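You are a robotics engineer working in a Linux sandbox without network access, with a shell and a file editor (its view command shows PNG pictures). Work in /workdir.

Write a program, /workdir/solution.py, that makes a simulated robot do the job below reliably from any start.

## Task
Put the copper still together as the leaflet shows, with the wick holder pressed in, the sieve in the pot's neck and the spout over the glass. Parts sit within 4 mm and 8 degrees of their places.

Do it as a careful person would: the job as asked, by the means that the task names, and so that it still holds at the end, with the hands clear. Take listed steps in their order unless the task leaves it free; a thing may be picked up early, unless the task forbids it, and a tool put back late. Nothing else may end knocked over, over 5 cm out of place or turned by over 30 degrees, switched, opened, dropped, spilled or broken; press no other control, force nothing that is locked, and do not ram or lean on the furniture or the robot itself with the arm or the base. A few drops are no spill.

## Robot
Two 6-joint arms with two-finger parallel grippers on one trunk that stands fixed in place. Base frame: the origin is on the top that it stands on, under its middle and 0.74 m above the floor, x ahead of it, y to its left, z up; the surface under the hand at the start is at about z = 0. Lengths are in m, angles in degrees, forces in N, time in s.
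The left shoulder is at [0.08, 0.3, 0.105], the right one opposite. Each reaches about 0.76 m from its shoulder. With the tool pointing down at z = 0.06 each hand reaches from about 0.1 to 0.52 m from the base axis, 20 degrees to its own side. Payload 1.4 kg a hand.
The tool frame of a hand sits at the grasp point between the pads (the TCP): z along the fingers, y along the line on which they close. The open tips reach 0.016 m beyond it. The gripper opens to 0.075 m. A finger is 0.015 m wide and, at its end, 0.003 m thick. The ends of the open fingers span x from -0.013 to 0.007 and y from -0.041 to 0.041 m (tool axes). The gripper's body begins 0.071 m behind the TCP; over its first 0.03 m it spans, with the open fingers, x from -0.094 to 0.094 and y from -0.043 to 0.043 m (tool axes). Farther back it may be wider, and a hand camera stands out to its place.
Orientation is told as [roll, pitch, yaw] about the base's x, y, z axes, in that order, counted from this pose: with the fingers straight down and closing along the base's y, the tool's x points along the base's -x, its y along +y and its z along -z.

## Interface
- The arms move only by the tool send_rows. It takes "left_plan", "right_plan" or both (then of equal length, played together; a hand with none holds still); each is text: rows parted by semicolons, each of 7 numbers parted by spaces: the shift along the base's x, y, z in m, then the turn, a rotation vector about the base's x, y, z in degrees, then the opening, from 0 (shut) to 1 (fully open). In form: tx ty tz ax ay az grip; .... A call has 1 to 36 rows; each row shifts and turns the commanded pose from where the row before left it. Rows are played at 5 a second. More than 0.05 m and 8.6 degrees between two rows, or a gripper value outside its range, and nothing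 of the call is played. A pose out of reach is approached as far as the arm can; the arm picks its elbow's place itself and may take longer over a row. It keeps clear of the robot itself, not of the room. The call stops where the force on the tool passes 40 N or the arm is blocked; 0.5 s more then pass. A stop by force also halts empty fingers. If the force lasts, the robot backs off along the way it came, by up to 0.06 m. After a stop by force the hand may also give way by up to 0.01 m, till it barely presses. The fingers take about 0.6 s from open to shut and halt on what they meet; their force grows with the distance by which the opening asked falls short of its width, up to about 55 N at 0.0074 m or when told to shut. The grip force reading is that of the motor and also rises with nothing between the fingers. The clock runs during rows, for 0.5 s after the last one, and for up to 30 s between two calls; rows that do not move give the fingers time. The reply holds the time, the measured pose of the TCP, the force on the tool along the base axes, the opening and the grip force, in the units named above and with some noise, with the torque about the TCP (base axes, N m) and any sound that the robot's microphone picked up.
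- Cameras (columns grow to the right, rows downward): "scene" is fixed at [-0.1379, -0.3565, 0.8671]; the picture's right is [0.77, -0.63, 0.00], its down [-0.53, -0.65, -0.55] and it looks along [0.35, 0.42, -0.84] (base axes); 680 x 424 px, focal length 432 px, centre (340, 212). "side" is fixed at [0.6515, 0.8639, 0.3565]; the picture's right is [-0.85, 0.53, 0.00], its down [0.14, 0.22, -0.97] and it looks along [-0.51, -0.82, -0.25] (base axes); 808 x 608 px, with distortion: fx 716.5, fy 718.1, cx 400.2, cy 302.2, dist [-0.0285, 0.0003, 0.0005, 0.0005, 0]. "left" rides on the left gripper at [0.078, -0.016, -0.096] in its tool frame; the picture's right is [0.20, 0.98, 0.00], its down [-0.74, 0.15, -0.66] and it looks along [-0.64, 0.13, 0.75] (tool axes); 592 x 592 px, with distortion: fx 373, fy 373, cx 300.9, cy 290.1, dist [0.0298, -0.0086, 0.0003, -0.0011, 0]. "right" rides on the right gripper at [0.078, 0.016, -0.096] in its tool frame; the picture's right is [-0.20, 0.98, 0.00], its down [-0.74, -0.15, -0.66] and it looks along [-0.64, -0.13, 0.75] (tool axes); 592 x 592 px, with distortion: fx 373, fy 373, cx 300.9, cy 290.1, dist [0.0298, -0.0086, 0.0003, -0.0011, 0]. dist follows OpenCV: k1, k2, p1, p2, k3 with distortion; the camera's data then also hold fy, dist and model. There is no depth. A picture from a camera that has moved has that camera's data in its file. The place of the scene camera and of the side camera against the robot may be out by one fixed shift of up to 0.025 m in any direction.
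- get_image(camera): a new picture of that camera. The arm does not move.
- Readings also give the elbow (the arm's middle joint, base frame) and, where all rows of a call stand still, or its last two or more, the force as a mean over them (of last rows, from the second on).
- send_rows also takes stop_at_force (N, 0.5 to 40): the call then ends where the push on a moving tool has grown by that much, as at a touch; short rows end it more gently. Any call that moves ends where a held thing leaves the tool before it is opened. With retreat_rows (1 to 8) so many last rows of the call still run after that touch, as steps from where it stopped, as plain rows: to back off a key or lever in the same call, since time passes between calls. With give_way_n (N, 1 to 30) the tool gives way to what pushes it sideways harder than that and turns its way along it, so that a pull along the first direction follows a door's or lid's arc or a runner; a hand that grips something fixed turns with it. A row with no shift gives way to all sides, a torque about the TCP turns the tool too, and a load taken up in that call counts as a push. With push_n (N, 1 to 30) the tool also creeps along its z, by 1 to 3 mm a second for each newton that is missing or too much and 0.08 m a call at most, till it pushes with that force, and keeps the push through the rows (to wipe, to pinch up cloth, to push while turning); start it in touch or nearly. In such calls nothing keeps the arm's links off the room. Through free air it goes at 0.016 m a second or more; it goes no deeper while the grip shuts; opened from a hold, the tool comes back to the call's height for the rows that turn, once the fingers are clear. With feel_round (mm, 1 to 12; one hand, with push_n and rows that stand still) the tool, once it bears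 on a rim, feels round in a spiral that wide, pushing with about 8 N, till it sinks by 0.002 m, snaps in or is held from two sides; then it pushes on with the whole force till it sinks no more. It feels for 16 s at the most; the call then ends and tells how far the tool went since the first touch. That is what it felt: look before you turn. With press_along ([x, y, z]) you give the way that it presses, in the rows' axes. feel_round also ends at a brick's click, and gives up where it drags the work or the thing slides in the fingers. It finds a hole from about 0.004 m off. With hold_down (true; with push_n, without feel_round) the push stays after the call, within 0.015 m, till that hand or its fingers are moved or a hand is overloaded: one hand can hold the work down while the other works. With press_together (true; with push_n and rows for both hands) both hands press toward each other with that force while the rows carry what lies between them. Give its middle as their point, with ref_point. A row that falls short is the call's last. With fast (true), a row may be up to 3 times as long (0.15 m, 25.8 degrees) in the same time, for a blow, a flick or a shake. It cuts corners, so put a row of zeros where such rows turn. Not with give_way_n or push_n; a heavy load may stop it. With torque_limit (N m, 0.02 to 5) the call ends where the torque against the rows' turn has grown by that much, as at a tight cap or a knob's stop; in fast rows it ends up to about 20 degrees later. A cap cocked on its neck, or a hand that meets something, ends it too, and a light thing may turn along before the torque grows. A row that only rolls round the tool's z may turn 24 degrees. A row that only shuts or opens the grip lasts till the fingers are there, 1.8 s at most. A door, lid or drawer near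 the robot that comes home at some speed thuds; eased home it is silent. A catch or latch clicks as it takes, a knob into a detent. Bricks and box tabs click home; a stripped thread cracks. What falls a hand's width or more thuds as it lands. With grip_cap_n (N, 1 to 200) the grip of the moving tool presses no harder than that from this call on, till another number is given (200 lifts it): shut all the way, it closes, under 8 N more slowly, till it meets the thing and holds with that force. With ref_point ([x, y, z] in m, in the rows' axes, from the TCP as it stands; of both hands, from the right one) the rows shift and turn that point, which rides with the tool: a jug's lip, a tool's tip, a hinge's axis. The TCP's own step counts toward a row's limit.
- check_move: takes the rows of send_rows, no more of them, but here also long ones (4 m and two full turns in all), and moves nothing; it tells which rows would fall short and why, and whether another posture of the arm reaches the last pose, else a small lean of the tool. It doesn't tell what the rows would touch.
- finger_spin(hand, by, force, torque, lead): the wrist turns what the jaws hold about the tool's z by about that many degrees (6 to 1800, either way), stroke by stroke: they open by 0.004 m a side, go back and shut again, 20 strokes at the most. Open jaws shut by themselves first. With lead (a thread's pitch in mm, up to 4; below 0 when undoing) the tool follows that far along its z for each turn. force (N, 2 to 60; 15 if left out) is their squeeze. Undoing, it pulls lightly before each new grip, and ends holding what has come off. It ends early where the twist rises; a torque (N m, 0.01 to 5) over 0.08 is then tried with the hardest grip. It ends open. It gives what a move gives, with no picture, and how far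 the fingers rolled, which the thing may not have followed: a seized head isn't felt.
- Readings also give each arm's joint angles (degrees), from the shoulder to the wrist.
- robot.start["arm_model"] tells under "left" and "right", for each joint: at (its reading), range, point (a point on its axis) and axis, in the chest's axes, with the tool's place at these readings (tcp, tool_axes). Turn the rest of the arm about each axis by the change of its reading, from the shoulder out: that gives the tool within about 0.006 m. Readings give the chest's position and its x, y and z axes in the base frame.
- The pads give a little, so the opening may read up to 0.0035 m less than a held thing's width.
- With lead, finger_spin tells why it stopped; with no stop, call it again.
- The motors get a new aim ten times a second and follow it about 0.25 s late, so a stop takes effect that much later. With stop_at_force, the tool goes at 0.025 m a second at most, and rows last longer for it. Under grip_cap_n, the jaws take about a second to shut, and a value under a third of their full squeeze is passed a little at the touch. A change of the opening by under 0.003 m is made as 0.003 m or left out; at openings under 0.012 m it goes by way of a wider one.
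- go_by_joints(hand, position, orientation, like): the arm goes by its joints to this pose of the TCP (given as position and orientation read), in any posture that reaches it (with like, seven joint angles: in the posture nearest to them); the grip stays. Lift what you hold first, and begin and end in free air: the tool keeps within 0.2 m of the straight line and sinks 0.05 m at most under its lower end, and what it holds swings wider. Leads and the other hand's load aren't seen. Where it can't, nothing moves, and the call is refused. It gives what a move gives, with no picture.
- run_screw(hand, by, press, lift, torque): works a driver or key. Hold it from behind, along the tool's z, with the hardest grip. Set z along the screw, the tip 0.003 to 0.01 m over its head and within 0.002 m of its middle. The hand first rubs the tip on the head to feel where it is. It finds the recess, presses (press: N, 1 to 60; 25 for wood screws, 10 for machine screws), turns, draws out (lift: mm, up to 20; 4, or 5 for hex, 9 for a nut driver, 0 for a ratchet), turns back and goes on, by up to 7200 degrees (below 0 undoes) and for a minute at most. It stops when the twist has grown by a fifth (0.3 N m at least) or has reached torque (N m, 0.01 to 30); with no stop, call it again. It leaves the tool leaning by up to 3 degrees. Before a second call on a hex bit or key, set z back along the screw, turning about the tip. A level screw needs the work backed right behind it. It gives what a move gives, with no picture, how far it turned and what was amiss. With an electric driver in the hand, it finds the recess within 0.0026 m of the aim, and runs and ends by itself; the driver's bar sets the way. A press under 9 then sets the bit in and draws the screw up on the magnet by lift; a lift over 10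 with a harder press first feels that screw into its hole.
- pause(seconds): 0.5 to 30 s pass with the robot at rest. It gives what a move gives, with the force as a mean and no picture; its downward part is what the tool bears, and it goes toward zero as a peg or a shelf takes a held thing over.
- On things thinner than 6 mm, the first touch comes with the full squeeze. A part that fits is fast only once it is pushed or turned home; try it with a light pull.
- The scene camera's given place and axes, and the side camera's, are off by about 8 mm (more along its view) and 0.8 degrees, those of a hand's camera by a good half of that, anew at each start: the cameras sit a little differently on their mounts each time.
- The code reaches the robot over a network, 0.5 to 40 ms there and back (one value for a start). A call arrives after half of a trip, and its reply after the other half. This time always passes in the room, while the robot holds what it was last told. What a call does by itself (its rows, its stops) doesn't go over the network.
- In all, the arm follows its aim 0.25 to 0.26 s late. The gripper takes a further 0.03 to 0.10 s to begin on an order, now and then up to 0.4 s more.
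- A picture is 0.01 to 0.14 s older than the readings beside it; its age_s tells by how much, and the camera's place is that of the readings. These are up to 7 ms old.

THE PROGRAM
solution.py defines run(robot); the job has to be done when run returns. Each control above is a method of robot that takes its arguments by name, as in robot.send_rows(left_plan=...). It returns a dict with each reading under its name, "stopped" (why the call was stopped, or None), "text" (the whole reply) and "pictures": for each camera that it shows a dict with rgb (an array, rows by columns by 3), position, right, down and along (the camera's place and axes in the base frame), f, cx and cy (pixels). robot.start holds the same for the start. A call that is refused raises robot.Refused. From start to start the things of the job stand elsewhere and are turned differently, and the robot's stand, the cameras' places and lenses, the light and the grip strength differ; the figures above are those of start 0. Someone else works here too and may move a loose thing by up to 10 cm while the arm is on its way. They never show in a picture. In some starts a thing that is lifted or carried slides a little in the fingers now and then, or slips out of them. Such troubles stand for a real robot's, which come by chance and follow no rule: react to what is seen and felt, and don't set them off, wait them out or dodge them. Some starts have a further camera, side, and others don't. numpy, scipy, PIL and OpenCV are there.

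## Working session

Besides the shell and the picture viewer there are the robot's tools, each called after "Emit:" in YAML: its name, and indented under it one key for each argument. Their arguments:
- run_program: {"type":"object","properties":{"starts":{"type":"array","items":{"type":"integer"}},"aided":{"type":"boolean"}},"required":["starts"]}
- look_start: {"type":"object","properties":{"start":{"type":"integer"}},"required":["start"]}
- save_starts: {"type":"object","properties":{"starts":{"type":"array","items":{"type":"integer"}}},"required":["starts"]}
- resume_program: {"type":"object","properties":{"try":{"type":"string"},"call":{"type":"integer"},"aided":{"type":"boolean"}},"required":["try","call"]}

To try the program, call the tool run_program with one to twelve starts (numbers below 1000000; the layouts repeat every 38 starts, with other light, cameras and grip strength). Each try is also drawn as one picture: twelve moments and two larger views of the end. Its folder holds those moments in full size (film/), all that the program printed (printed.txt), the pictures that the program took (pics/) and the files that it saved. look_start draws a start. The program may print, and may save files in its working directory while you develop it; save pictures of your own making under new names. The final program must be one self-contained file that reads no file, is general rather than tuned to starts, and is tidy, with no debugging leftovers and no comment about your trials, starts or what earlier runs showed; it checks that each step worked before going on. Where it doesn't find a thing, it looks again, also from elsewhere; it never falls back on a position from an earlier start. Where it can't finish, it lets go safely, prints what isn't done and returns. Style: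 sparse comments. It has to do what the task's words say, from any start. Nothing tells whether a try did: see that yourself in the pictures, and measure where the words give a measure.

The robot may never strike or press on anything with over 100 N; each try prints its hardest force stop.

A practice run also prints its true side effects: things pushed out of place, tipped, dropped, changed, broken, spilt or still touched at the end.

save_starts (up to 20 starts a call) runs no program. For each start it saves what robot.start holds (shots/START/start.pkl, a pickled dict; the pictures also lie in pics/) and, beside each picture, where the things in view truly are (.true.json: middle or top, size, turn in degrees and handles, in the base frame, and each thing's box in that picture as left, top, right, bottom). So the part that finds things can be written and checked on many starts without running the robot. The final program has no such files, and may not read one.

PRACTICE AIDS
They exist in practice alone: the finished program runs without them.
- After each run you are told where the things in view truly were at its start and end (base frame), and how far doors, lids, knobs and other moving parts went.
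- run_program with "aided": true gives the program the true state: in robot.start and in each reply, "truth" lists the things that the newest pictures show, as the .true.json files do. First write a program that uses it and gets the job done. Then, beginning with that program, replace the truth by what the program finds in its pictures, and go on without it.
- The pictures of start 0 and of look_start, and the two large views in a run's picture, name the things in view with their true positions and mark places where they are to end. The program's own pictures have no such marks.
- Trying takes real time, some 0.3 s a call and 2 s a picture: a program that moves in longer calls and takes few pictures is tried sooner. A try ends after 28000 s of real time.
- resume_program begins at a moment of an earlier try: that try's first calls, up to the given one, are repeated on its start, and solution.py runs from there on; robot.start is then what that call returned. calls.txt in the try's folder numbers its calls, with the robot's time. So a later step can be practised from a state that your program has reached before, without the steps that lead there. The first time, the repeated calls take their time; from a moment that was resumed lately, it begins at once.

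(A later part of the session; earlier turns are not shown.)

```bash
cd /workdir; cat src/c_models.py src/d_world.py
```

```text
from b_geom import *


# ---------------------------------------------------------------- the kit (mm)

def ring(inner, outer, low, high, bevel, label, **more):
    return Lathe([(inner, low, label), (outer, low), (outer, high), (inner + bevel, high), (inner, high - bevel),
                  (inner, low)], **more)


def post(radius, low, high, label, x=0):
    return Lathe([(0, low, label), (radius, low), (radius, high), (0, high)], at=(x, 0, 0))


def helix():
    turn = np.linspace(270, 1440, 80) * DEG
    return np.r_[bezier([(0, 0, 33.5), (-16.8, -3.4, 36.5), (-15.7, -23.9, 38.3), (0, -21.9, 40)], 14)[:-1],
                 np.c_[21.9 * np.cos(turn), 21.9 * np.sin(turn), 29.14 + 2.305 * turn],
                 bezier([(21.9, 0, 87.1), (23.7, 13.9, 88.5), (3.3, 17.3, 91), (0, 0, 91.8)], 14)[1:]]


def finger():
    tip = [(x, y, z) for x, z, thick in ((-5, 15.5, 2.3), (6.1, 15.5, 2.3), (6.4, 12.9, 2.8)) for y in (0, thick)]
    mid = [(-27.9, 0, -16.6), (7.9, 0, -16.6), (-27.9, 6.6, -16.6), (8.5, 6.6, -16.6)]
    top = [(x, y, -58) for x in (-55.8, 10.7) for y in (0, 21.9)]
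    root = [(x, y, -71) for x in (-100, 10.7) for y in (0, 21.9)]
    return Shape(Hull(tip + mid, 'hand'), Hull(mid + top, 'hand'), Hull(top + root, 'hand'))


LEGS = [(43 * np.cos(a * DEG), 43 * np.sin(a * DEG), 0) for a in (90, 210, 330)]
SHAPES = {
    'board': Shape(
        box((-64.4, 230), (-64.6, 64.6), (0, 19.6), 'board'),
        ring(24.6, 28.1, 19.6, 26.5, 1.1, 'board ring'),
        ring(20.7, 24.1, 19.6, 24.5, 1.1, 'board ring', at=(196, 0, 0)),
        *(ring(4.3, 8, 19.6, 31.6, 1.1, 'board socket', at=at) for at in LEGS),
        ring(36.5, 41.2, 70, 83.6, 1.5, 'board rim', at=(130, 0, 0), notch=8),
        Lathe([(0, 19.6, 'board stand'), (35.9, 19.6), (25.3, 25.1), (25.3, 57), (32, 64.9), (41.2, 64.9), (41.2, 70),
               (0, 70)], at=(130, 0, 0))),
    'strip': Shape(
        box((-100.2, 100.2), (-22.2, 22.2), (0, 19.6), 'strip'),
        *(post(r, 19.6, 19.65, 'strip', x) for r, x in ((7.2, -70), (5.7, -5), (3.1, 70)))),
    'rack': Shape(
        box((-20.1, 150.1), (-18.1, 18.1), (0, 7.4), 'rack'),
        post(13, 7.4, 104, 'rack'), post(13, 7.4, 21.6, 'rack', 130)),
    'leaflet': Shape(
        Hull([(x, y, z) for x in (-210.4, 210.4) for y, z in ((-96.7, 4.5), (50.4, 259.7), (53, 258.3), (-94, 0))],
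             'leaflet')),
    'burner': Shape(Lathe(
        [(0, 0, 'burner'), (23, 0), (23.9, 1), (23.9, 18.8, 'burner top'), (12.1, 30), (8.1, 30), (7.3, 29.2),
         (7.3, 18.4), (0, 18.4)])),
    'wick': Shape(Lathe(
        [(0, 0, 'wick plug'), (5.5, 0), (6.6, 1.1), (6.6, 10.4, 'wick'), (11, 10.4), (11, 21.7),
         (3.3, 21.7, 'wick tip'), (3.3, 28), (0, 28)])),
    'trivet': Shape(
        ring(37.7, 47.9, 58.1, 67.9, 1.5, 'trivet'),
        *(Lathe([(0, 0, 'trivet leg'), (2.6, 0), (3.6, 1), (3.6, 58.1), (0, 58.1)], at=at) for at in LEGS)),
    'pot': Shape(Lathe(
        [(0, 0, 'pot'), (34.6, 0), (35.6, 1), (35.6, 7.7), (43.2, 7.7), (47, 16), (49.2, 24), (50, 32), (48.9, 40),
         (46.3, 48), (41.6, 56), (33.8, 63), (24, 70, 'pot neck'), (24, 89.7), (21.9, 89.7), (20.7, 88.5, 'pot inside'),
         (20.7, 71), (17, 71), (17, 70), (40, 40), (33, 5), (0, 5)])),
    'sieve': Shape(Lathe(
        [(0, 0, 'sieve'), (19.8, 0), (19.8, 2.5), (2.6, 2.5, 'sieve knob'), (2.6, 20), (6.1, 22.8), (6.1, 35),
         (5, 36.8), (0, 36.8)])),
    'column': Shape(Lathe(
        [(17, 0, 'column foot'), (19.3, 0), (20.1, 0.8), (20.1, 11.6, 'column'), (23.9, 11.6), (23.9, 29.5),
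         (24.1, 29.5), (24.1, 36.8), (23.9, 36.8), (23.9, 56.5), (22, 56.5), (20.7, 55.2, 'column inside'), (20.7, 15.6),
         (17, 15.6), (17, 0)])),
    'dome': Shape(Lathe(
        [(0, 0, 'dome foot'), (19, 0), (19.9, 0.9), (19.9, 11.8), (23.8, 11.8, 'dome'), (27.2, 18), (29, 24), (29.4, 30),
         (28.1, 37), (24.3, 44), (17.4, 50), (11.6, 56), (9.5, 60.2, 'dome neck'), (9.5, 74), (7.4, 74), (5.5, 72.1),
         (5.5, 60), (0, 60)])),
    'glass': Shape(Lathe(
        [(0, 0, 'glass'), (19.3, 0), (20.1, 40), (17, 40, 'glass inside'), (17, 6), (0, 6)])),
    'pail': Shape(
        Lathe([(0, 0, 'pail'), (34.5, 0), (35.5, 1), (35.5, 85.3), (37.5, 86.9), (37.5, 89.7), (33.6, 89.7, 'pail inside'),
               (33.6, 2.5), (12, 2.5), (12, 33), (9.8, 33), (5.7, 22), (5.7, 2.5), (0, 2.5)]),
        Tube([(34, 0, 11.5), (54.4, 0, 9.3), (59.9, 0, 4)], 6.2, 'pail spout')),
    'coil': Shape(
        Lathe([(0, 0, 'coil stem'), (4, 0), (5, 1), (5, 33.3), (0, 33.3)]),
        Tube(helix(), 6.85, 'coil'),
        Lathe([(0, 90.8, 'coil cup'), (4.7, 90.8), (9, 99.3), (9, 116.3), (10.7, 122), (8.9, 122), (5.5, 117.7),
               (5.5, 105), (0, 105)])),
    'pipe': Shape(
        Lathe([(0, 81.2, 'pipe end'), (4, 81.2), (5, 82.2), (5, 93.2), (10.3, 93.2), (10.3, 95.5), (6.1, 98.7, 'pipe well'),
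               (6.1, 132.7), (3.7, 132.7), (2.8, 131.8), (2.8, 112), (0, 112)]),
        Lathe([(0, 0, 'pipe end'), (4, 0), (5, 1), (5, 11.8), (10.3, 11.8), (10.3, 14.1), (6.1, 17.3), (0, 17.3)],
              at=(130, 0, 0)),
        Tube(bezier([(0, 0, 98.8), (38.4, 0, 133.7), (139.4, 0, 127.8), (130, 0, 20.3)], 40), 9.6, 'pipe')),
    'thermometer': Shape(Lathe(
        [(0, 0, 'thermometer stem'), (2, 0), (2.5, 0.5), (2.5, 19, 'thermometer'), (14.9, 19), (14.9, 30.4),
         (14.1, 30.4, 'thermometer dial'), (0, 30.4)])),
}
FIXTURES, PARTS = list(SHAPES)[:4], list(SHAPES)[4:]
FINGER, PALM = finger(), Shape(box((-100, 12), (-43, 43), (-95, -68), 'hand'))
LABELS = ['', 'hand', *dict.fromkeys(label for shape in SHAPES.values() for s in shape.solids for label in s.labels)]
OWNER = np.array([list(SHAPES).index(label.split()[0]) if k > 1 else -1 for k, label in enumerate(LABELS)])
from c_models import *


# ---------------------------------------------------------------- the robot's body

def balls_of(*rows):
    return np.array([ball for row in rows for ball in row], float) * MM


LINK_BALLS = [
    balls_of([(0, 0, z, 36) for z in (70, 115, 160, 205)], [(0, 0, 264, 48)]),
    balls_of([(-35, 0, 15, 42), (-60, 0, 55, 36), (-60, 0, 245, 42)], [(-60, 0, z, 32) for z in (95, 130, 165, 200)]),
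    balls_of([(0, 0, 40, 38), (-48, 0, 74, 44), (0, 0, 74, 38)]),
    balls_of([(-44, 0, -115, 33), (-44, 0, -148, 33)],
             [(x, y, -83, 19) for x in (-84, -58, -32, -6) for y in (-30, 0, 30)])]
CAMERA_BALLS = balls_of([(0, -8, -130, 12), (25, -11, -125, 10), (50, -14, -119, 10), (86, -18, -107, 22)])
FINGER_BALLS = balls_of(*([(x, r, z, r) for x in xs] for z, r, xs in (
    (14, 2.3, (-3, 4)), (7, 2.5, (-9, -2, 5)), (0, 3, (-13, -4, 5)), (-8, 3.7, (-18, -7, 4)), (-17, 5, (-23, -10, 3)),
    (-29, 7.5, (-30, -14, 2)), (-44, 10.5, (-37, -18, 0)), (-60, 13, (-88, -66, -44, -22, 0)))))
FOOT_BALLS = balls_of([(0, 0, -75, 45), (0, 0, -35, 45), (0, 0, 0, 62)])
MAST_BALLS = balls_of([(0, 0, 25, 60), (0, 0, 70, 50), (-60, 0, 780, 130)],
                      [(-170 * t, 0, 100 + 500 * t, 28) for t in np.linspace(0, 1, 14)])
PLATE = Shape(box((-36, 36), (-100, 100), (0, 8)))
ARM_DOUBT = np.r_[[0.025] * 6, [4 * MM] * 3, [0.008] * 3, [6 * MM] * 3, [0.01] * 3, [0.6 * MM] * 3, [0.002] * 3]


class Arm:
    """An arm: its motor angles, and the errors of its joints, camera, foot and present posture."""

    def __init__(self, hand):
        self.hand, self.error = hand, np.zeros(24)
        self.q, self.gap, self.load = np.zeros(6), FULL, None

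    def base(self, error):
        return shift(foot(self.hand)) @ small(error[..., 12:18])

    def frames(self, q=None, error=None):
        error = self.error if error is None else error
        *rest, tool = (self.base(error) @ T for T in links((self.q if q is None else q) + error[..., :6]))
        return *rest, tool @ small(error[..., 18:])

    def tool(self, q=None, error=None):
        return self.frames(q, error)[-1]

    def lens(self, error=None):
        return mount(self.hand) @ small((self.error if error is None else error)[..., 6:12])

    def solve(self, T):
        return joints(inv(self.base(self.error)) @ T @ inv(small(self.error[18:]))) - self.error[:6]

    def hand_balls(self, gap):
        finger = FINGER_BALLS + [0, gap / 2, 0, 0]
        return np.r_[LINK_BALLS[3], CAMERA_BALLS * [1, SIDE[self.hand], 1, 1], finger, finger * [1, -1, 1, 1]]

    def balls(self, q, gap, extra=np.zeros((0, 4))):
        sets = [*LINK_BALLS[:3], np.r_[self.hand_balls(gap), extra]]
        points = np.concatenate([apply(T, b[:, :3]) for T, b in zip(self.frames(q), sets)], -2)
        return points, np.concatenate(sets)[:, 3]


# ---------------------------------------------------------------- the scene

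def block(xs, ys, zs):
    return Shape(box(*(np.array(span) / MM for span in (xs, ys, zs))))


LEAFLET_ROOM = Shape(Hull([(x, y, z) for x in (-212, 212) for y, z in ((-100, 0), (50, 265), (100, 265), (100, 0))], ''),
                     box((-2000, 2000), (100, 400), (0, 1000)))
BESIDE_BOARD = [block((-1.5, -0.66), (-1, 1), (0, 0.35)), block((0.85, 1.5), (-1, 1), (0, 0.35))]
BEYOND_SHOULDERS = [block((-1, 1), (0.53, 1.5), (0, 0.3)), block((-1, 1), (-1.5, -0.53), (0, 0.3))]
AHEAD = Shape(Hull([(x, y, z) for y in (-900, 900) for x, z in ((390, 0), (540, 270), (900, 270), (900, 0))], ''),
              box((590, 900), (-900, 900), (0, 1000)))
TALLEST = 0.145


def separation(a, ra, b, rb):
    """The least gap between two sets of balls, for each row of the first."""
    square = dot(a, a)[..., None] + dot(b, b)[..., None, :] - 2 * a @ b.swapaxes(-1, -2)
    return (np.sqrt(np.maximum(square, 0)) - ra[:, None] - rb).min((-1, -2))


class World:
    """Where everything is thought to be. A held thing's pose is kept in the frame of the tool."""

    def __init__(self):
        self.arms = {hand: Arm(hand) for hand in SIDE}
        self.poses, self.proof = {}, {}
        self.floor = TALLEST
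        sizes = {**dict.fromkeys(SIDE, 24), **dict.fromkeys(SHAPES, 6)}
        ends = np.cumsum(list(sizes.values()))
        self.slots = {key: np.arange(end - size, end) for (key, size), end in zip(sizes.items(), ends)}
        self.cov = np.diag(np.r_[ARM_DOUBT, ARM_DOUBT, np.ones(6 * len(SHAPES))] ** 2)

    def holder(self, name):
        return next((arm for arm in self.arms.values() if arm.load == name), None)

    def other(self, arm):
        return next(a for a in self.arms.values() if a is not arm)

    def where(self, name):
        arm = self.holder(name)
        return arm.tool() @ self.poses[name] if arm else self.poses[name]

    def centre(self, name):
        return apply(self.where(name), SHAPES[name].centre)

    def put(self, name, T, doubt):
        slot = self.slots[name]
        self.poses[name], self.proof[name] = T, 0
        self.cov[slot], self.cov[:, slot] = 0, 0
        self.cov[slot, slot] = np.square(doubt)

    def loosen(self, key, doubt):
        slot = self.slots[key][-len(doubt):]
        self.cov[slot, slot] += np.square(doubt)

    def state(self):
        return {hand: arm.error for hand, arm in self.arms.items()}, dict(self.poses)

    def restore(self, state, step=None):
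        """Goes back to an earlier state, changed by a step."""
        step = np.zeros(len(self.cov)) if step is None else step
        for hand, error in state[0].items():
            self.arms[hand].error = error + step[self.slots[hand]]
        self.poses = {name: nudge(T, step[self.slots[name]]) if step[self.slots[name]].any() else T
                      for name, T in state[1].items()}

    def move(self, arm, q, gap):
        """Takes new readings. What was known of the error of the old posture fades."""
        kept, slot = np.exp(-travel(q, arm.q) / 0.15), self.slots[arm.hand][18:]
        arm.q, arm.gap, arm.error = q, gap, arm.error * np.repeat([1, kept], [18, 6])
        self.cov[slot] *= kept
        self.cov[:, slot] *= kept
        self.loosen(arm.hand, ARM_DOUBT[18:] * np.sqrt(1 - kept ** 2))

    def obstacles(self, without):
        found = [(LEAFLET_ROOM if name == 'leaflet' else SHAPES[name], self.where(name))
                 for name in self.poses if name not in without]
        found += [(PLATE, shift(foot(hand) * [1, 1, 0])) for hand in SIDE]
        if 'board' in self.poses:
            found += [(shape, self.poses['board']) for shape in BESIDE_BOARD]
        else:
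            found += [(shape, np.eye(4)) for shape in BEYOND_SHOULDERS]
        return found if 'leaflet' in self.poses else found + [(AHEAD, np.eye(4))]

    def gaps(self, points, radii, without=()):
        """The distance of each ball from the table and the things on it."""
        flat, r = points.reshape(-1, 3), np.broadcast_to(radii, points.shape[:-1]).ravel()
        gap = np.minimum(flat[:, 2] - r - self.floor, FAR)
        for shape, T in self.obstacles(without):
            centre, half = apply(T, shape.centre), abs(T[:3, :3]) @ (shape.high - shape.low) / 2
            near = np.flatnonzero(abs(flat[:, 2] - centre[2]) < half[2] + r + gap)
            for k in (1, 0):
                near = near[abs(flat[near, k] - centre[k]) < half[k] + r[near] + gap[near]]
            if len(near):
                gap[near] = np.minimum(gap[near], shape.distance(apply(inv(T), flat[near])) - r[near])
        return gap.reshape(points.shape[:-1])

    def clearance(self, arm, q, gap, without=(), load=None, alone=False):
        """How far the arm keeps from everything in each posture. A load is a name and its pose in the tool."""
        extra = np.zeros((0, 4))
        if load:
            extra = SHAPES[load[0]].balls
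            extra, without = np.c_[apply(load[1], extra[:, :3]), extra[:, 3]], (*without, load[0])
        points, radii = arm.balls(q, gap, extra)
        upper, hand = len(LINK_BALLS[0]), sum(map(len, LINK_BALLS[:3]))
        fine = np.where(radii < 6 * MM, 2 * MM, 0)
        best = (self.gaps(points[:, upper:], radii[upper:], without) + fine[upper:]).min(1)
        other = self.other(arm)
        fixed = [MAST_BALLS, FOOT_BALLS + [*foot(other.hand), 0]]
        if not alone:
            fixed.append(np.column_stack(other.balls(other.q, other.gap))[:hand + 18])
            fixed.append([[*other.tool()[:3, 3], 0.05]])
        fixed, own = np.concatenate(fixed), FOOT_BALLS + [*foot(arm.hand), 0]
        some = np.flatnonzero((radii > 0.01) | (np.arange(len(radii)) % 5 == 0))
        far = some[some >= hand]
        body = np.minimum(separation(points[:, some], radii[some], fixed[:, :3], fixed[:, 3]),
                          separation(points[:, far], radii[far], own[:, :3], own[:, 3]))
        body = np.minimum(body, separation(points[:, far], radii[far], points[:, :upper], radii[:upper]))
        return np.minimum(best, body - 0.01)

    def cast(self, eye, rays, without=()):
        """Distance and class of what each ray meets first."""
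        best, kind = np.full(len(rays), np.inf), np.zeros(len(rays), int)
        bodies = [(SHAPES[name], self.where(name)) for name in self.poses if name not in without]
        for arm in self.arms.values():
            bodies += [(PALM, arm.tool()), *((FINGER, T) for T in fingers(arm.tool(), arm.gap))]
        for shape, T in bodies:
            c = apply(T, shape.centre) - eye
            mid = rays @ c
            near = np.flatnonzero((c @ c - mid * mid < shape.radius ** 2) & (mid > -shape.radius))
            if len(near):
                t, face = shape.cast(T, eye, rays[near])
                nearer = t < best[near]
                best[near[nearer]], kind[near[nearer]] = t[nearer], face[nearer]
        return best, kind

    def behind_robot(self, arm, eye, rays, reach):
        """Which rays meet the mast, a foot or the other arm within their reach."""
        other = self.other(arm)
        balls = np.r_[np.column_stack(other.balls(other.q, other.gap))[:sum(map(len, LINK_BALLS)) + 4], MAST_BALLS,
                      np.column_stack(arm.balls(arm.q, arm.gap))[:len(LINK_BALLS[0])],
                      np.concatenate([FOOT_BALLS + [*foot(hand), 0] for hand in SIDE])]
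        c = balls[:, :3] - eye
        mid = rays @ c.T
        return ((mid > 0) & (mid < reach[:, None]) & (dot(c, c) - mid * mid < (balls[:, 3] + 4 * MM) ** 2)).any(1)


def fingers(tool, gap):
    return [tool @ shift([0, s * gap / 2, 0]) @ np.diag([1.0, s, 1, 1]) for s in (1, -1)]


# ---------------------------------------------------------------- paths

LEVER = np.array([0.45, 0.45, 0.35, 0.25, 0.2, 0.12])


def travel(a, b):
    return norm((a - b) * LEVER)


def route(world, arm, goal, gap, rng):
    """Postures that lead to the goal with as wide a berth as can be had, or None."""
    load = (arm.load, world.poses[arm.load]) if arm.load else None
    ends = np.array([arm.q, goal])
    at_ends, room_at_ends = world.clearance(arm, ends, gap, load=load), room(ends)
    leaning = tilt(arm.tool(ends) @ load[1]).max() + 35 * DEG if load else None

    def free(q, berth):
        away = travel(q[:, None], ends)
        ok = room(q) > min(room_at_ends.min() - 0.01, 0.03)
        ok &= world.clearance(arm, q, gap, load=load) > np.minimum((at_ends - 2 * MM + 0.15 * away).min(1), berth)
        return ok & (tilt(arm.tool(q) @ load[1]) < leaning) if load else ok

    def passable(a, b, berth):
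        return free(np.linspace(a, b, int(travel(a, b) / 0.01) + 2), berth).all()

    for berth, count in ((0.035, 60), (0.025, 150), (0.015, 250)):
        if passable(*ends, berth):
            return [goal]
        near = ends[0] + np.clip(rng.uniform(-0.4, 1.4, (4 * count, 1)), 0, 1) * (ends[1] - ends[0])
        wander = near + rng.normal(0, 1, near.shape) * rng.uniform(0.05, 0.6, (len(near), 1)) - [0, 0.15, 0.1, 0, 0, 0]
        moved = rng.normal(0, 0.05, (len(near), 3)) + rng.uniform(0, 0.12, (len(near), 1)) * UP
        raised = arm.solve(shift(moved) @ arm.tool(near))
        nodes = np.clip(np.where(rng.random((len(near), 1)) < 0.5, wander, raised), LIMITS[0] + 0.06, LIMITS[1] - 0.06)
        nodes = np.r_[ends, nodes[free(nodes, berth + 5 * MM)][:count]]
        length = travel(nodes[:, None], nodes)
        cost, checked = length + 0.4 * length ** 2 + 0.08, set()
        for _ in range(2 * count):
            before = dijkstra(cost, indices=1, return_predecessors=True)[1]
            if before[0] < 0:
                break
            path = [0]
            while path[-1] != 1:
                path.append(before[path[-1]])
            for i, j in zip(path, path[1:]):
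                if (i, j) not in checked and not passable(nodes[i], nodes[j], berth):
                    cost[i, j] = cost[j, i] = 0
                    break
                checked.add((i, j))
            else:
                return list(nodes[path[1:]])
    return None


# ---------------------------------------------------------------- places to look from

def choose_view(world, arm, points, weights, span, rng, berth=0.03):
    """The posture from which the camera sees most of the weighted points at about this distance, and its worth."""
    count = 3000
    target = points[rng.choice(len(points), count, p=weights / weights.sum())]
    bearing = np.arctan2(*(target - foot(arm.hand))[:, 1::-1].T)
    turn, pitch, roll = (rng.normal(0, 1, (3, count)).T * [0.7, 0.45, 0.5] + [0, 0.45, 0]).T
    camera = spin(2, bearing + turn) @ spin(1, -pitch) @ pose(DOWN) @ spin(2, roll) @ arm.lens()
    sight = unit(np.c_[rng.uniform(-0.25, 0.25, count), rng.uniform(-0.5, -0.3, count), np.ones(count)])
    sight = (camera[:, :3, :3] @ sight[..., None])[..., 0]
    camera[:, :3, 3] = target - sight * span * rng.uniform(0.75, 1.3, (count, 1))
    q = arm.solve(camera @ inv(arm.lens()))
    q = q[(room(q) > 0.06) & (sight[:, 2] < -0.1)][:500]
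    if not len(q):
        return 0, None
    cameras = arm.tool(q) @ arm.lens()
    shown = quality(cameras, points, span)
    price = 1 + travel(q, arm.q)
    order = np.argsort(-(shown @ weights) / price)[:200]
    load = (arm.load, world.poses[arm.load]) if arm.load else None
    order = order[world.clearance(arm, q[order], arm.gap, load=load) > berth][:12]
    best, now = (0, None), arm.q
    for k in order:
        some = np.flatnonzero(shown[k])
        arm.q = q[k]
        open_view = unhidden(world, arm, cameras[k, :3, 3], points[some])
        arm.q = now
        best = max(best, ((shown[k] * weights)[some] @ open_view / price[k], q[k]), key=lambda pair: pair[0])
    return best


def quality(cameras, points, span):
    """How well each camera shows each point, from 0 to 1, if nothing stands between."""
    v = apply(inv(cameras), points)
    inside = (abs(v[..., 0]) < 0.72 * v[..., 2]) & (v[..., 1] > -0.72 * v[..., 2]) & (v[..., 1] < -0.1 * v[..., 2])
    return inside * np.clip(2 - norm(v) / span, 0, 1)


def unhidden(world, arm, eye, points):
    rays, reach = unit(points - eye), norm(points - eye)
    return (world.cast(eye, rays)[0] > reach - 3 * MM) & ~world.behind_robot(arm, eye, rays, reach)
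```

```bash
cd /workdir; cat src/e_motion.py src/f_net.py src/g_sight.py
```

```text
from d_world import *


# ---------------------------------------------------------------- moving

REST = DEG * np.array([0, 10, 70, 60, 0, 0])


class Driver:
    """Sends rows to the robot and keeps the world's arms up to date."""

    def __init__(self, robot, world):
        self.robot, self.world, self.rng = robot, world, np.random.default_rng(0)
        self.aim = {hand: read_pose(robot.start, hand) for hand in SIDE}
        self.opening = dict.fromkeys(SIDE, 1.0)
        self.read(robot.start)

    def read(self, reply):
        self.reply = reply
        for hand, arm in self.world.arms.items():
            self.world.move(arm, joints(shift(-foot(hand)) @ read_pose(reply, hand)), reply[hand + '_finger_gap'])

    def aimed(self, arm):
        return joints(shift(-foot(arm.hand)) @ self.aim[arm.hand])

    def play(self, arm, postures, gap=None, **options):
        """Plays one row for each posture. Returns why the arm stopped, or None."""
        hand = arm.hand
        if gap is not None:
            self.opening[hand] = float(np.clip(gap / FULL, 0, 1))
        aims = np.r_[[self.aim[hand]], shift(foot(hand)) @ links(np.array(postures))[-1]]
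        steps = offset(aims[:-1], aims[1:]) / [1, 1, 1, DEG, DEG, DEG]
        for first in range(0, len(steps), 36):
            rows = [' '.join(f'{v:.6f}' for v in (*step, self.opening[hand])) for step in steps[first:first + 36]]
            reply = self.robot.send_rows(**{hand + '_plan': ';'.join(rows)}, **options)
            self.read(reply)
            stopped = reply['stopped'] or ('out of reach' if 'out of reach' in reply['text'] else None)
            if stopped:
                self.aim[hand] = read_pose(reply, hand)
                return stopped
        self.aim[hand] = aims[-1]
        return None

    def rows(self, arm, postures, pace=1.0):
        """Evenly paced postures from the present aim through the given ones."""
        rows, start = [], self.aimed(arm)
        for end in postures:
            fine = links(np.linspace(start, end, 11))[-1]
            step = offset(fine[:-1], fine[1:])
            effort = 10 * max(norm(step[:, :3]).max() / 0.045, norm(step[:, 3:]).max() / (8 * DEG)) / pace
            ramp = np.arange(int(np.ceil(effort + (1.34 if effort > 0.5 else 0.01)))) + 0.5
            speed = np.minimum(np.minimum(ramp, ramp[::-1]), 1.5)
            rows += list(start + np.cumsum(speed)[:, None] / speed.sum() * (end - start))
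            start = end
        return rows

    def glide(self, arm, postures, pace=1.0, gap=None):
        stopped = self.play(arm, self.rows(arm, postures, pace), gap)
        if stopped:
            raise Trouble(f'the {arm.hand} arm was stopped: {stopped}')

    def go(self, arm, goal, gap=None):
        path = route(self.world, arm, goal, max(arm.gap, gap or 0), self.rng)
        if path is None:
            raise Trouble(f'no free way for the {arm.hand} arm')
        self.glide(arm, path, 0.6 if arm.load else 0.9, gap)
from e_motion import *


# ---------------------------------------------------------------- telling the parts in a picture

def fold(x):
    h, w, c = x.shape
    return x.reshape(h // 2, 2, w // 2, 2, c).swapaxes(1, 2).reshape(h // 2, w // 2, 4 * c)


def unfold(x):
    h, w, c = x.shape
    return x.reshape(h, w, 2, 2, c // 4).swapaxes(1, 2).reshape(2 * h, 2 * w, c // 4)


def double(x):
    return x.repeat(2, 0).repeat(2, 1)


def relu(x):
    return np.maximum(x, 0)


def convolve(x, weights):
    """A 1 x 1 or 3 x 3 convolution; the last row of the weights is the bias."""
    h, w, c = x.shape
    if len(weights) == c + 1:
        return (x.reshape(-1, c) @ weights[:-1] + weights[-1]).reshape(h, w, -1)
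    flat, size = np.pad(x, ((1, 2), (1, 1), (0, 0))).reshape(-1, c), h * (w + 2)
    flat = np.concatenate([flat[k:len(flat) - 2 + k] for k in range(3)], 1)
    y = sum(flat[k * (w + 2):][:size] @ weights[3 * c * k:3 * c * (k + 1)] for k in range(3))
    return y.reshape(h, w + 2, -1)[:, :w] + weights[-1]


def segment(rgb, layers):
    """A small U-Net: the chance of each label, at half the picture's size."""
    layers = iter(layers)

    def conv(x):
        return convolve(x, next(layers))

    h, w = rgb.shape[:2]
    x = np.pad(rgb, ((0, -h % 32), (0, -w % 32), (0, 0)), 'edge').astype(np.float32) / 64 - 2
    skips = [relu(conv(fold(x)))]
    for blocks in (1, 2, 1, 1):
        x = relu(conv(fold(skips[-1])))
        for _ in range(blocks):
            x = x + relu(conv(x))
        skips.append(x)
    for skip in skips[3:0:-1]:
        x = relu(double(conv(x)) + skip)
        x = x + relu(conv(x))
    x = conv(relu(unfold(conv(x)) + conv(skips[0])))[:h // 2, :w // 2]
    x = np.exp(x - x.max(-1, keepdims=True))
    return x / x.sum(-1, keepdims=True)


@cache
def layers():
    import os, pickle
    return pickle.load(open(os.environ.get('NET', '/workdir/data/w.pkl'), 'rb'))
from f_net import *


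# ---------------------------------------------------------------- fitting the models to a picture

ROWS = 448
NUMBER = {name: k for k, name in enumerate(SHAPES)}
OWNED = (OWNER[:, None] == np.arange(len(SHAPES))).astype(np.float32)
TURNS = {'board': 24, 'strip': 24, 'rack': 24, 'leaflet': 24, 'trivet': 24, 'pail': 18, 'coil': 6, 'pipe': 24}
STANDING = np.array([0.02, 0.02, 0.1 * MM, 0.002, 0.002, 0.2])
LYING = np.array([0.02, 0.02, 2 * MM, 0.2, 0.2, 0.2])
Outline = namedtuple('Outline', 'body points along channels')
Match = namedtuple('Match', 'score worst area')


def sample(im, p, *channel):
    """Bilinear values of a picture at the points p (column, row)."""
    x, y = np.clip(p[..., 0], 0, im.shape[1] - 1.001), np.clip(p[..., 1], 0, im.shape[0] - 1.001)
    i, j = y.astype(int), x.astype(int)
    u, v = x - j, y - i
    return ((im[(i, j, *channel)] * (1 - u) + im[(i, j + 1, *channel)] * u) * (1 - v)
            + (im[(i + 1, j, *channel)] * (1 - u) + im[(i + 1, j + 1, *channel)] * u) * v)


def edgels(rgb):
    """Sub-pixel edge points: place, normal and contrast."""
    im = cv2.GaussianBlur(np.sqrt(rgb.astype(np.float32) / 255), (0, 0), 0.9)
    im = im @ np.array([[0.4, 1.3, 0.6], [0.5, -1.3, 0.6], [0.2, 0, -1.2]], np.float32)
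    gx, gy = cv2.Scharr(im, -1, 1, 0, scale=1 / 32), cv2.Scharr(im, -1, 0, 1, scale=1 / 32)
    xx, yy, xy = ((a * b) @ np.ones(3, np.float32) for a, b in ((gx, gx), (gy, gy), (gx, gy)))
    size = np.sqrt((xx + yy + np.hypot(xx - yy, 2 * xy)) / 2)
    size[:4], size[-4:], size[:, :4], size[:, -4:] = 0, 0, 0, 0
    floor = max(0.005, 2.2 * float(np.median(size[::3, ::3])))
    y, x = np.nonzero(size > floor)
    angle = np.arctan2(2 * xy[y, x], xx[y, x] - yy[y, x]) / 2
    n, p, mid = np.c_[np.cos(angle), np.sin(angle)], np.c_[x, y].astype(np.float32), size[y, x]
    step = n / abs(n).max(1, keepdims=True)
    a, b = sample(size, p - step), sample(size, p + step)
    ok = (mid > a) & (mid >= b) & (np.minimum(a, b) > 0)
    a, b, mid = np.log(a[ok]), np.log(b[ok]), np.log(mid[ok])
    return p[ok] + step[ok] * (0.5 * (a - b) / (a + b - 2 * mid - 1e-9))[:, None], n[ok], np.exp(mid) / floor


def doubled(n):
    return np.c_[n[:, 0] ** 2 - n[:, 1] ** 2, 2 * n[:, 0] * n[:, 1]]


def twists(frames):
    """Motions (shift at the origin, turn) per unit of each error, from frames at no error and at 1e-6 of each."""
    step = offset(frames[:1], frames[1:]) / 1e-6
    return np.c_[step[:, :3] + np.cross(frames[0, :3, 3], step[:, 3:]), step[:, 3:]].T


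def rests(name):
    """The tilts at which a part can lie on a level top, upright first."""
    balls = SHAPES[name].balls
    if name in FIXTURES or name == 'pipe':
        return [0.0]
    side = np.concatenate([s.rz + [np.hypot(*s.at[:2]), s.at[2]] for s in SHAPES[name].solids if isinstance(s, Lathe)])
    if name == 'coil':
        side = np.c_[np.hypot(balls[:, 0], balls[:, 1]) + balls[:, 3], balls[:, 2]]
    side = np.r_[side, side * [-1, 1]]
    hull, found = ConvexHull(side), [0.0]
    for (a, b), (nx, nz, _) in zip(side[hull.simplices], hull.equations):
        angle = np.arctan2(abs(nx), -nz)
        if norm(a - b) > 6 * MM and min(abs(angle - np.array(found))) > 12 * DEG:
            found.append(angle)
    return found


def lowest(name, T):
    balls = SHAPES[name].balls
    return (apply(T, balls[:, :3])[..., 2] - balls[:, 3]).min(-1)


class Sight:
    """A picture from a hand camera, and the means to bring the world into line with it."""

    def __init__(self, world, arm, shot):
        self.world, self.arm, self.rng = world, arm, np.random.default_rng(0)
        self.focal, self.middle = shot['f'], np.array([shot['cx'], shot['cy']])
        K = np.array([[shot['f'], 0, shot['cx']], [0, shot.get('fy', shot['f']), shot['cy']], [0, 0, 1]])
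        ideal = np.array([[shot['f'], 0, shot['cx']], [0, shot['f'], shot['cy']], [0, 0, 1]])
        self.size = np.array([shot['rgb'].shape[1], ROWS])
        maps = cv2.initUndistortRectifyMap(K, np.array(shot.get('dist', [0.0] * 5)), None, ideal, self.size, cv2.CV_32F)
        self.rgb = cv2.remap(shot['rgb'], *maps, cv2.INTER_LINEAR, borderMode=cv2.BORDER_REPLICATE)
        chance = segment(self.rgb, layers())
        self.labels = chance.argmax(-1)
        self.chance = np.dstack([chance, chance @ OWNED, 0 * chance[..., 0]])
        self.edges = edgels(self.rgb)
        self.aim()

    def aim(self):
        self.tool = self.arm.tool()
        self.camera = self.tool @ self.arm.lens()
        self.eye = self.camera[:3, 3]

    def rays(self, pixels):
        return unit(np.c_[(pixels - self.middle) / self.focal, np.ones(len(pixels))]) @ self.camera[:3, :3].T

    def project(self, points):
        v = (points - self.eye) @ self.camera[:3, :3]
        return v[:, :2] / np.maximum(v[:, 2:], 0.01) * self.focal + self.middle

    def inside(self, pixels):
        return ((pixels > 4) & (pixels < self.size - 5)).all(1)

    def frame(self, body):
        return self.world.where(body) if body in SHAPES else fingers(self.tool, self.arm.gap)[body]

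    def outlines(self, bodies):
        """The visible edge points of things (by name) and fingers (0, 1), and the net's channels on either side."""
        parts = []
        for k, body in enumerate(bodies):
            T = self.frame(body)
            eye = apply(inv(T), self.eye)
            for solid in SHAPES.get(body, FINGER).solids[:None if body in SHAPES else 2]:
                spacing = max(norm(solid.centre - eye) - 0.7 * solid.radius, 0.08) * 3 / self.focal
                points, along, out = solid.edges(eye, spacing)
                parts.append(np.c_[apply(T, points), along @ T[:3, :3].T, out @ T[:3, :3].T, np.full(len(points), k)])
        if not parts:
            return []
        parts = np.concatenate(parts)
        parts = parts[self.inside(self.project(parts[:, :3])) & (parts[:, 2] > -MM)]
        to = parts[:, :3] + 0.06 * MM * parts[:, 6:9] - self.eye
        parts = parts[(self.world.cast(self.eye, unit(to))[0] > norm(to) - 0.2 * MM)
                      & ~self.world.behind_robot(self.arm, self.eye, unit(to), norm(to))]
        pixels, normals = self.place(parts[:, :3], parts[:, 3:6])
        sides = self.world.cast(self.eye, self.rays(np.r_[pixels - 1.2 * normals, pixels + 1.2 * normals]))[1].reshape(2, -1).T
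        found = []
        for k, body in enumerate(bodies):
            mine, back = parts[:, 9] == k, inv(self.frame(body))
            if body in SHAPES:
                own, whole = OWNER[sides[mine]] == NUMBER[body], len(LABELS) + NUMBER[body]
            else:
                own, whole = sides[mine] == 1, 1
            channels = np.where(own.all(1, keepdims=True), sides[mine], np.where(own, whole, -1))
            if mine.sum() > 5:
                found.append(Outline(body, apply(back, parts[mine, :3]), parts[mine, 3:6] @ back[:3, :3].T, channels))
        return found

    def place(self, points, along):
        pixels = self.project(points)
        return pixels, unit(self.project(points + 1e-5 * along) - pixels)[:, ::-1] * [-1, 1]

    def to_labels(self, pixels, normals, channels, reach):
        """How far along each normal the net's labels change as the model's do, and how clearly."""
        steps = np.arange(-8, 9) * reach / 6
        p = (pixels[:, None] + steps[:, None] * normals[:, None] - 0.5) / 2
        f = sample(self.chance, p, channels[:, :1]) - sample(self.chance, p, channels[:, 1:])
        fall, at = np.maximum(f[:, :-1] - f[:, 1:], 0), (steps[1:] + steps[:-1]) / 2
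        smooth = fall[:, :-2] + 1.5 * fall[:, 1:-1] + fall[:, 2:]
        peak = 1 + (smooth * np.exp(-(at[1:-1] / reach) ** 2)).argmax(1)
        fall *= abs(np.arange(16) - peak[:, None]) <= max(1, 16 / reach)
        height = fall.sum(1)
        return fall @ at / (height + 1e-9), np.minimum(height, 1) ** 2

    def to_edges(self, pixels, normals, sigma):
        """The same for the edges in the picture, each of which goes to its nearest model point."""
        p, n, contrast = self.edges
        scale = 2 * (sigma + 1)
        far, to = cKDTree(np.c_[pixels, scale * doubled(normals)]).query(
            np.c_[p, scale * doubled(n)], distance_upper_bound=2.5 * sigma + 2)
        ok = np.isfinite(far)
        to = to[ok]
        miss = dot(p[ok] - pixels[to], normals[to])
        weight = np.minimum(contrast[ok] / 4, 1) * np.exp(-0.5 * (miss / sigma) ** 2 - (1 - dot(n[ok], normals[to]) ** 2) / 0.05)
        total = np.bincount(to, weight, len(pixels))
        return np.bincount(to, weight * miss, len(pixels)) / (total + 1e-9), np.minimum(total / 3, 1)

    def motions(self, bodies):
        """For each body, how it moves against the camera with each number of the world's state."""
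        world, found, tools = self.world, {}, {}
        for arm in {self.arm, *filter(None, map(world.holder, bodies))}:
            errors = arm.error + 1e-6 * np.eye(25, 24, -1)
            frames, tools[arm] = arm.tool(error=errors), np.zeros((6, len(world.cov)))
            tools[arm][:, world.slots[arm.hand]] = twists(frames)
            if arm is self.arm:
                camera = np.zeros((6, len(world.cov)))
                camera[:, world.slots[arm.hand]] = twists(frames @ arm.lens(errors))
        for body in bodies:
            arm = world.holder(body) if body in SHAPES else self.arm
            found[body] = (tools[arm] if arm else 0) - camera
            if body in SHAPES:
                frames = nudge(world.poses[body], 1e-6 * np.eye(7, 6, -1))
                found[body][:, world.slots[body]] = twists(arm.tool() @ frames if arm else frames)
        return found

    def rates(self, points, normals):
        """How far each point's image moves along its normal with each component of a motion."""
        v = (points - self.eye) @ self.camera[:3, :3]
        g = self.focal / v[:, 2:] * np.c_[normals, -dot(normals, v[:, :2]) / v[:, 2]] @ self.camera[:3, :3].T
        return np.c_[g, np.cross(points, g)]

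    def doubt(self, name):
        """The standard deviation of the thing's place in the picture, in pixels."""
        rows = self.rates(np.tile(self.world.centre(name), (2, 1)), np.eye(2)) @ self.motions([name])[name]
        return np.sqrt(np.trace(rows @ self.world.cov @ rows.T))

    def fit(self, bodies, rounds, cov, before=None):
        """Moves the world's state to suit the picture. A round is a reach for the labels and a sigma for the edges."""
        world = self.world
        before, x = before or (world.state(), np.zeros(len(cov)))
        motions, H = self.motions(bodies), 0 * cov
        for reach, sigma in rounds:
            outlines = self.outlines(bodies)
            for _ in range(3 if outlines else 0):
                frames = [self.frame(o.body) for o in outlines]
                points = np.concatenate([apply(T, o.points) for T, o in zip(frames, outlines)])
                pixels, normals = self.place(points, np.concatenate([o.along @ T[:3, :3].T for T, o in zip(frames, outlines)]))
                channels = np.concatenate([o.channels for o in outlines])
                weight, pull = np.zeros((2, len(points)))
                some = channels[:, 0] != channels[:, 1]
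                miss, clear = self.to_labels(pixels[some], normals[some], channels[some], reach)
                weight[some] = clear / (1 + (3 * miss / reach) ** 2) ** 2 * min(0.1, 2.5 / reach ** 2) * LABEL_TRUST
                pull[some] = weight[some] * miss
                if sigma:
                    miss, clear = self.to_edges(pixels, normals, sigma)
                    weight, pull = weight + 0.18 * clear / sigma ** 2, pull + 0.18 * clear / sigma ** 2 * miss
                rates, H, g, first = self.rates(points, normals), 0 * cov, 0 * x, 0
                for o in outlines:
                    rows = slice(first, first := first + len(o.points))
                    share = (0.3 if o.body in (0, 1, 'leaflet') else 1) / (1 + len(o.points) / 300)
                    H += share * motions[o.body].T @ (rates[rows].T * weight[rows] @ rates[rows]) @ motions[o.body]
                    g += share * motions[o.body].T @ (pull[rows] @ rates[rows])
                x = np.linalg.solve(np.eye(len(x)) + cov @ H, cov @ (g + H @ x))
                world.restore(before, x)
                self.aim()
        return (before, x), H

    # ------------------------------------------------------------ how well a pose suits the picture

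    def probes(self, name, low, high):
        """Some of the net's pixels in a window: the chances there, their rays, their shares and the free depth."""
        pad = 0.2 * (high - low).max() + 6
        (left, top), (right, bottom) = np.clip([low - pad, high + pad], 0, self.size - 1).astype(int) // 2
        labels = self.labels[top:bottom + 1, left:right + 1]
        strata = np.where(OWNER[labels] == NUMBER[name], labels, 0)
        cells, shares = [], []
        for stratum in np.unique(strata):
            every = np.argwhere(strata == stratum)
            cells.append(every[self.rng.permutation(len(every))[:120 if stratum else 450]] + [top, left])
            shares.append(np.full(len(cells[-1]), 4 * len(every) / len(cells[-1])))
        cells, shares = np.concatenate(cells), np.concatenate(shares)
        rays, chance = self.rays(2 * cells[:, ::-1] + 0.5), self.chance[cells[:, 0], cells[:, 1]]
        depth = self.world.cast(self.eye, rays, [name])[0]
        unknown = [len(LABELS) + NUMBER[other] for other in SHAPES if other not in self.world.poses and other != name]
        hidden = np.maximum(chance[:, [1, *unknown]].sum(1), self.world.behind_robot(self.arm, self.eye, rays, np.minimum(depth, 0.6)))
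        own = chance[:, len(LABELS) + NUMBER[name]]
        return chance, rays, shares * (1 - 0.9 * hidden * (1 - own)), depth

    def match(self, name, T, probes):
        """The overlap of the thing at T with the net's labels, and the way from its middle to theirs."""
        chance, rays, shares, depth = probes
        t, kind = SHAPES[name].cast(T, self.eye, rays)
        kinds = np.flatnonzero(OWNER == NUMBER[name])
        drawn = (kind[:, None] == kinds) & (t < depth + 2 * MM)[:, None]
        drawn, seen = np.c_[drawn, drawn.any(1)], chance[:, [*kinds, len(LABELS) + NUMBER[name]]]
        both, either = shares @ (drawn * seen), shares @ np.maximum(drawn, seen) + 1e-6
        weights = np.sqrt(either) * np.r_[np.ones(len(kinds)), len(kinds) ** 0.5]
        middles = [unit((shares * mask[:, -1]) @ rays) for mask in (drawn, seen)]
        return Match(weights @ (both / either) / weights.sum(), ((both + 25) / (either + 25)).min(), shares @ drawn[:, -1]), middles

    def extent(self, name, T):
        balls = SHAPES[name].balls[:, :3]
        pixels = self.project(apply(T, balls))
        return pixels.min(0), pixels.max(0), self.inside(pixels).mean()

    def check(self, name):
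        T = self.world.where(name)
        low, high, _ = self.extent(name, T)
        if (high < 0).any() or (low > self.size).any() or (apply(T, SHAPES[name].centre) - self.eye) @ self.camera[:3, 2] < 0.02:
            return Match(0, 1, 0)
        return self.match(name, T, self.probes(name, low, high))[0]

    def blob(self, name):
        """The pixels of the largest patch that the net takes for the thing, with the patches close to it."""
        mask = (self.chance[..., len(LABELS) + NUMBER[name]] > 0.5).astype(np.uint8)
        if mask.sum() < 14:
            return None
        patches = cv2.connectedComponents(cv2.dilate(mask, np.ones((3 + int(mask.sum() ** 0.5 / 2),) * 2, np.uint8)))[1] * mask
        pixels = 2 * np.argwhere(patches == 1 + np.bincount(patches.ravel())[1:].argmax())[:, ::-1] + 0.5
        return pixels if len(pixels) >= 14 else None

    def guesses(self, name, tilts, pixels, probes):
        """Poses at rest under the patch, best first."""
        shape, sight, found = SHAPES[name], self.rays(pixels.mean(0)[None])[0], []
        for angle in tilts:
            count = 16 if angle % np.pi > 0.01 else TURNS.get(name, 1)
            for yaw in np.arange(count) * 2 * np.pi / count / (3 if name == 'trivet' and count > 16 else 1):
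                T = spin(2, yaw) @ spin(1, angle)
                T = shift(UP * (self.support(name) - lowest(name, T))) @ T
                centre = apply(T, shape.centre)

                def level(ray):
                    return self.eye + ray * min((centre[2] - self.eye[2]) / min(ray[2], -1e-3), 0.9)

                T = shift((level(sight) - centre) * [1, 1, 0]) @ T
                for _ in range(4 if name in FIXTURES else 2):
                    match, (drawn, seen) = self.match(name, T, probes)
                    if match.area > 0:
                        T = shift((level(seen) - level(drawn)) * [1, 1, 0]) @ T
                found.append((self.match(name, T, probes)[0].score, T))
        return [T for _, T in sorted(found, key=lambda pair: -pair[0])]

    def support(self, name):
        return 10.5 * MM if name == 'pipe' else 0.0

    def polish(self, name, T, probes):
        """Fits the thing alone, from T on."""
        world, before = self.world, self.world.state()
        doubt = np.zeros(len(world.cov))
        doubt[world.slots[name]] = rest_doubt(name, T)
        world.poses[name] = T
        low, high, _ = self.extent(name, T)
        self.fit([name], [(np.clip((high - low).max() / 6, 6, 30), 0), (6, 0)], np.diag(doubt ** 2))
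        T = world.poses[name]
        world.restore(before)
        return self.match(name, T, probes)[0], T

    def locate(self, name, tilts=None):
        """The best match and pose for the patch that looks like the thing, or None."""
        pixels = self.blob(name)
        if pixels is None:
            return None
        probes, found = self.probes(name, pixels.min(0), pixels.max(0)), []
        for some in [tilts] if tilts else [RESTS[name][:1], RESTS[name][1:]]:
            starts = self.guesses(name, some, pixels, probes)[:3]
            if name == 'coil' and starts:
                starts = [T @ spin(2, turn) for T in starts[:2] for turn in np.arange(3) * 2 * np.pi / 3]
            found += [self.polish(name, T, probes) for T in starts if norm(T[:3, 3] - self.eye) < 0.8]
            if found and name in UPRIGHT and max(match.score for match, _ in found) > 0.75:
                break
        return max(found, key=lambda pair: pair[0].score, default=None)

    # ------------------------------------------------------------ taking the picture in

    def in_view(self, name):
        T, shape = self.world.where(name), SHAPES[name]
        v = apply(inv(self.camera) @ T, shape.centre)
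        return norm(v) - shape.radius < 0.65 and v[2] > 0.8 * abs(v[:2]).max() - 1.5 * shape.radius

    def rough(self, names, before):
        """Brings the middles of the things onto those of their patches."""
        world, (state, x) = self.world, before
        doubts = {name: self.doubt(name) for name in names}
        names = [name for name in names if doubts[name] > 3 and name != 'leaflet']
        for _ in range(2 if names else 0):
            motions, H, g = self.motions(names), 0 * world.cov, 0 * x
            for name in names:
                T, gate = world.where(name), min(3 * doubts[name], 70)
                low, high, shown = self.extent(name, T)
                if shown < 0.5:
                    continue
                probes = self.probes(name, low - gate, high + gate)
                match, middles = self.match(name, T, probes)
                drawn, seen = self.project(self.eye + np.array(middles))
                area = probes[2] @ probes[0][:, len(LABELS) + NUMBER[name]]
                if match.area > 60 and 0.45 < area / match.area < 2.2 and norm(seen - drawn) < gate + 8:
                    rows = self.rates(np.tile(world.centre(name), (2, 1)), np.eye(2)) @ motions[name]
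                    weight = 1 / (2 + np.sqrt(area) * (0.05 + 0.3 * abs(np.log(area / match.area)))) ** 2
                    H, g = H + weight * rows.T @ rows, g + weight * (seen - drawn) @ rows
            x = np.linalg.solve(np.eye(len(x)) + world.cov @ H, world.cov @ (g + H @ x))
            world.restore(state, x)
            self.aim()
        return (state, x), max([doubts[name] for name in names], default=0)

    def better(self, name, old):
        """A pose that suits the picture clearly better than the known one, or None."""
        world, pixels = self.world, self.blob(name)
        if pixels is None or (old.score > 0.2 and len(pixels) < 70):
            return None
        if name in PARTS and not self.inside(np.r_[pixels - 1, pixels + 1]).all() and old.score > 0.2:
            return None
        match, T = self.locate(name) or (Match(0, 0, 0), None)
        if match.score < max(0.6, old.score + 0.06) or self.extent(name, T)[2] < (0.45 if name in FIXTURES else 0.7):
            return None
        if name in world.poses and old.area < 0.5 * match.area and proof(match) < world.proof[name]:
            if proof(match) < 0.5 or norm(apply(T, SHAPES[name].centre) - world.centre(name)) > 0.14:
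                return None
        return T

    def absorb(self, search=SHAPES):
        """Updates the world from the picture, seeking these things anew if need be. Returns how each thing matches."""
        world = self.world
        world.loosen(self.arm.hand, ARM_DOUBT * np.repeat([0.01, 0.25], [18, 6]))
        names = [name for name in world.poses if self.in_view(name)]
        hand = [] if self.arm.load else [0, 1]
        before, doubt = self.rough(names, (world.state(), np.zeros(len(world.cov))))
        before, _ = self.fit(names + hand, [(16, 0), (7, 0)] if doubt > 5 else [(7, 0)], world.cov, before)
        matches = {name: self.check(name) for name in names}
        for name in search:
            old = matches.get(name, Match(0, 0, 0))
            T = None if world.holder(name) or (old.score > 0.7 and old.worst > 0.35) else self.better(name, old)
            if T is not None:
                world.put(name, T, rest_doubt(name, T))
                before[0][1][name], before[1][world.slots[name]] = T, 0
                matches[name] = self.check(name)
        names = [name for name, match in matches.items() if match.score > 0.45]
        _, H = self.fit(names + hand, [(6, 2), (4, 1.2)], world.cov, before)
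        cov = np.linalg.solve(np.eye(len(H)) + world.cov @ H, world.cov)
        world.cov = (cov + cov.T) / 2
        for name in names:
            matches[name] = self.check(name)
            world.proof[name] = max(world.proof[name], proof(matches[name]))
            world.loosen(name, [0.08 * MM, 0.08 * MM, 0, 0, 0, 0.001])
        return matches


def proof(match):
    return match.score * min(1, np.sqrt(match.area / 600))


def rest_doubt(name, T):
    if name == 'pipe':
        return np.array([0.02, 0.02, 0.5 * MM, 0.015, 0.015, 0.2])
    return STANDING if abs(T[2, 2]) > 0.999 else LYING


RESTS = {name: rests(name) for name in SHAPES}
UPRIGHT = set(SHAPES) - {'wick', 'coil', 'thermometer'}
LABEL_TRUST = 1.0
```

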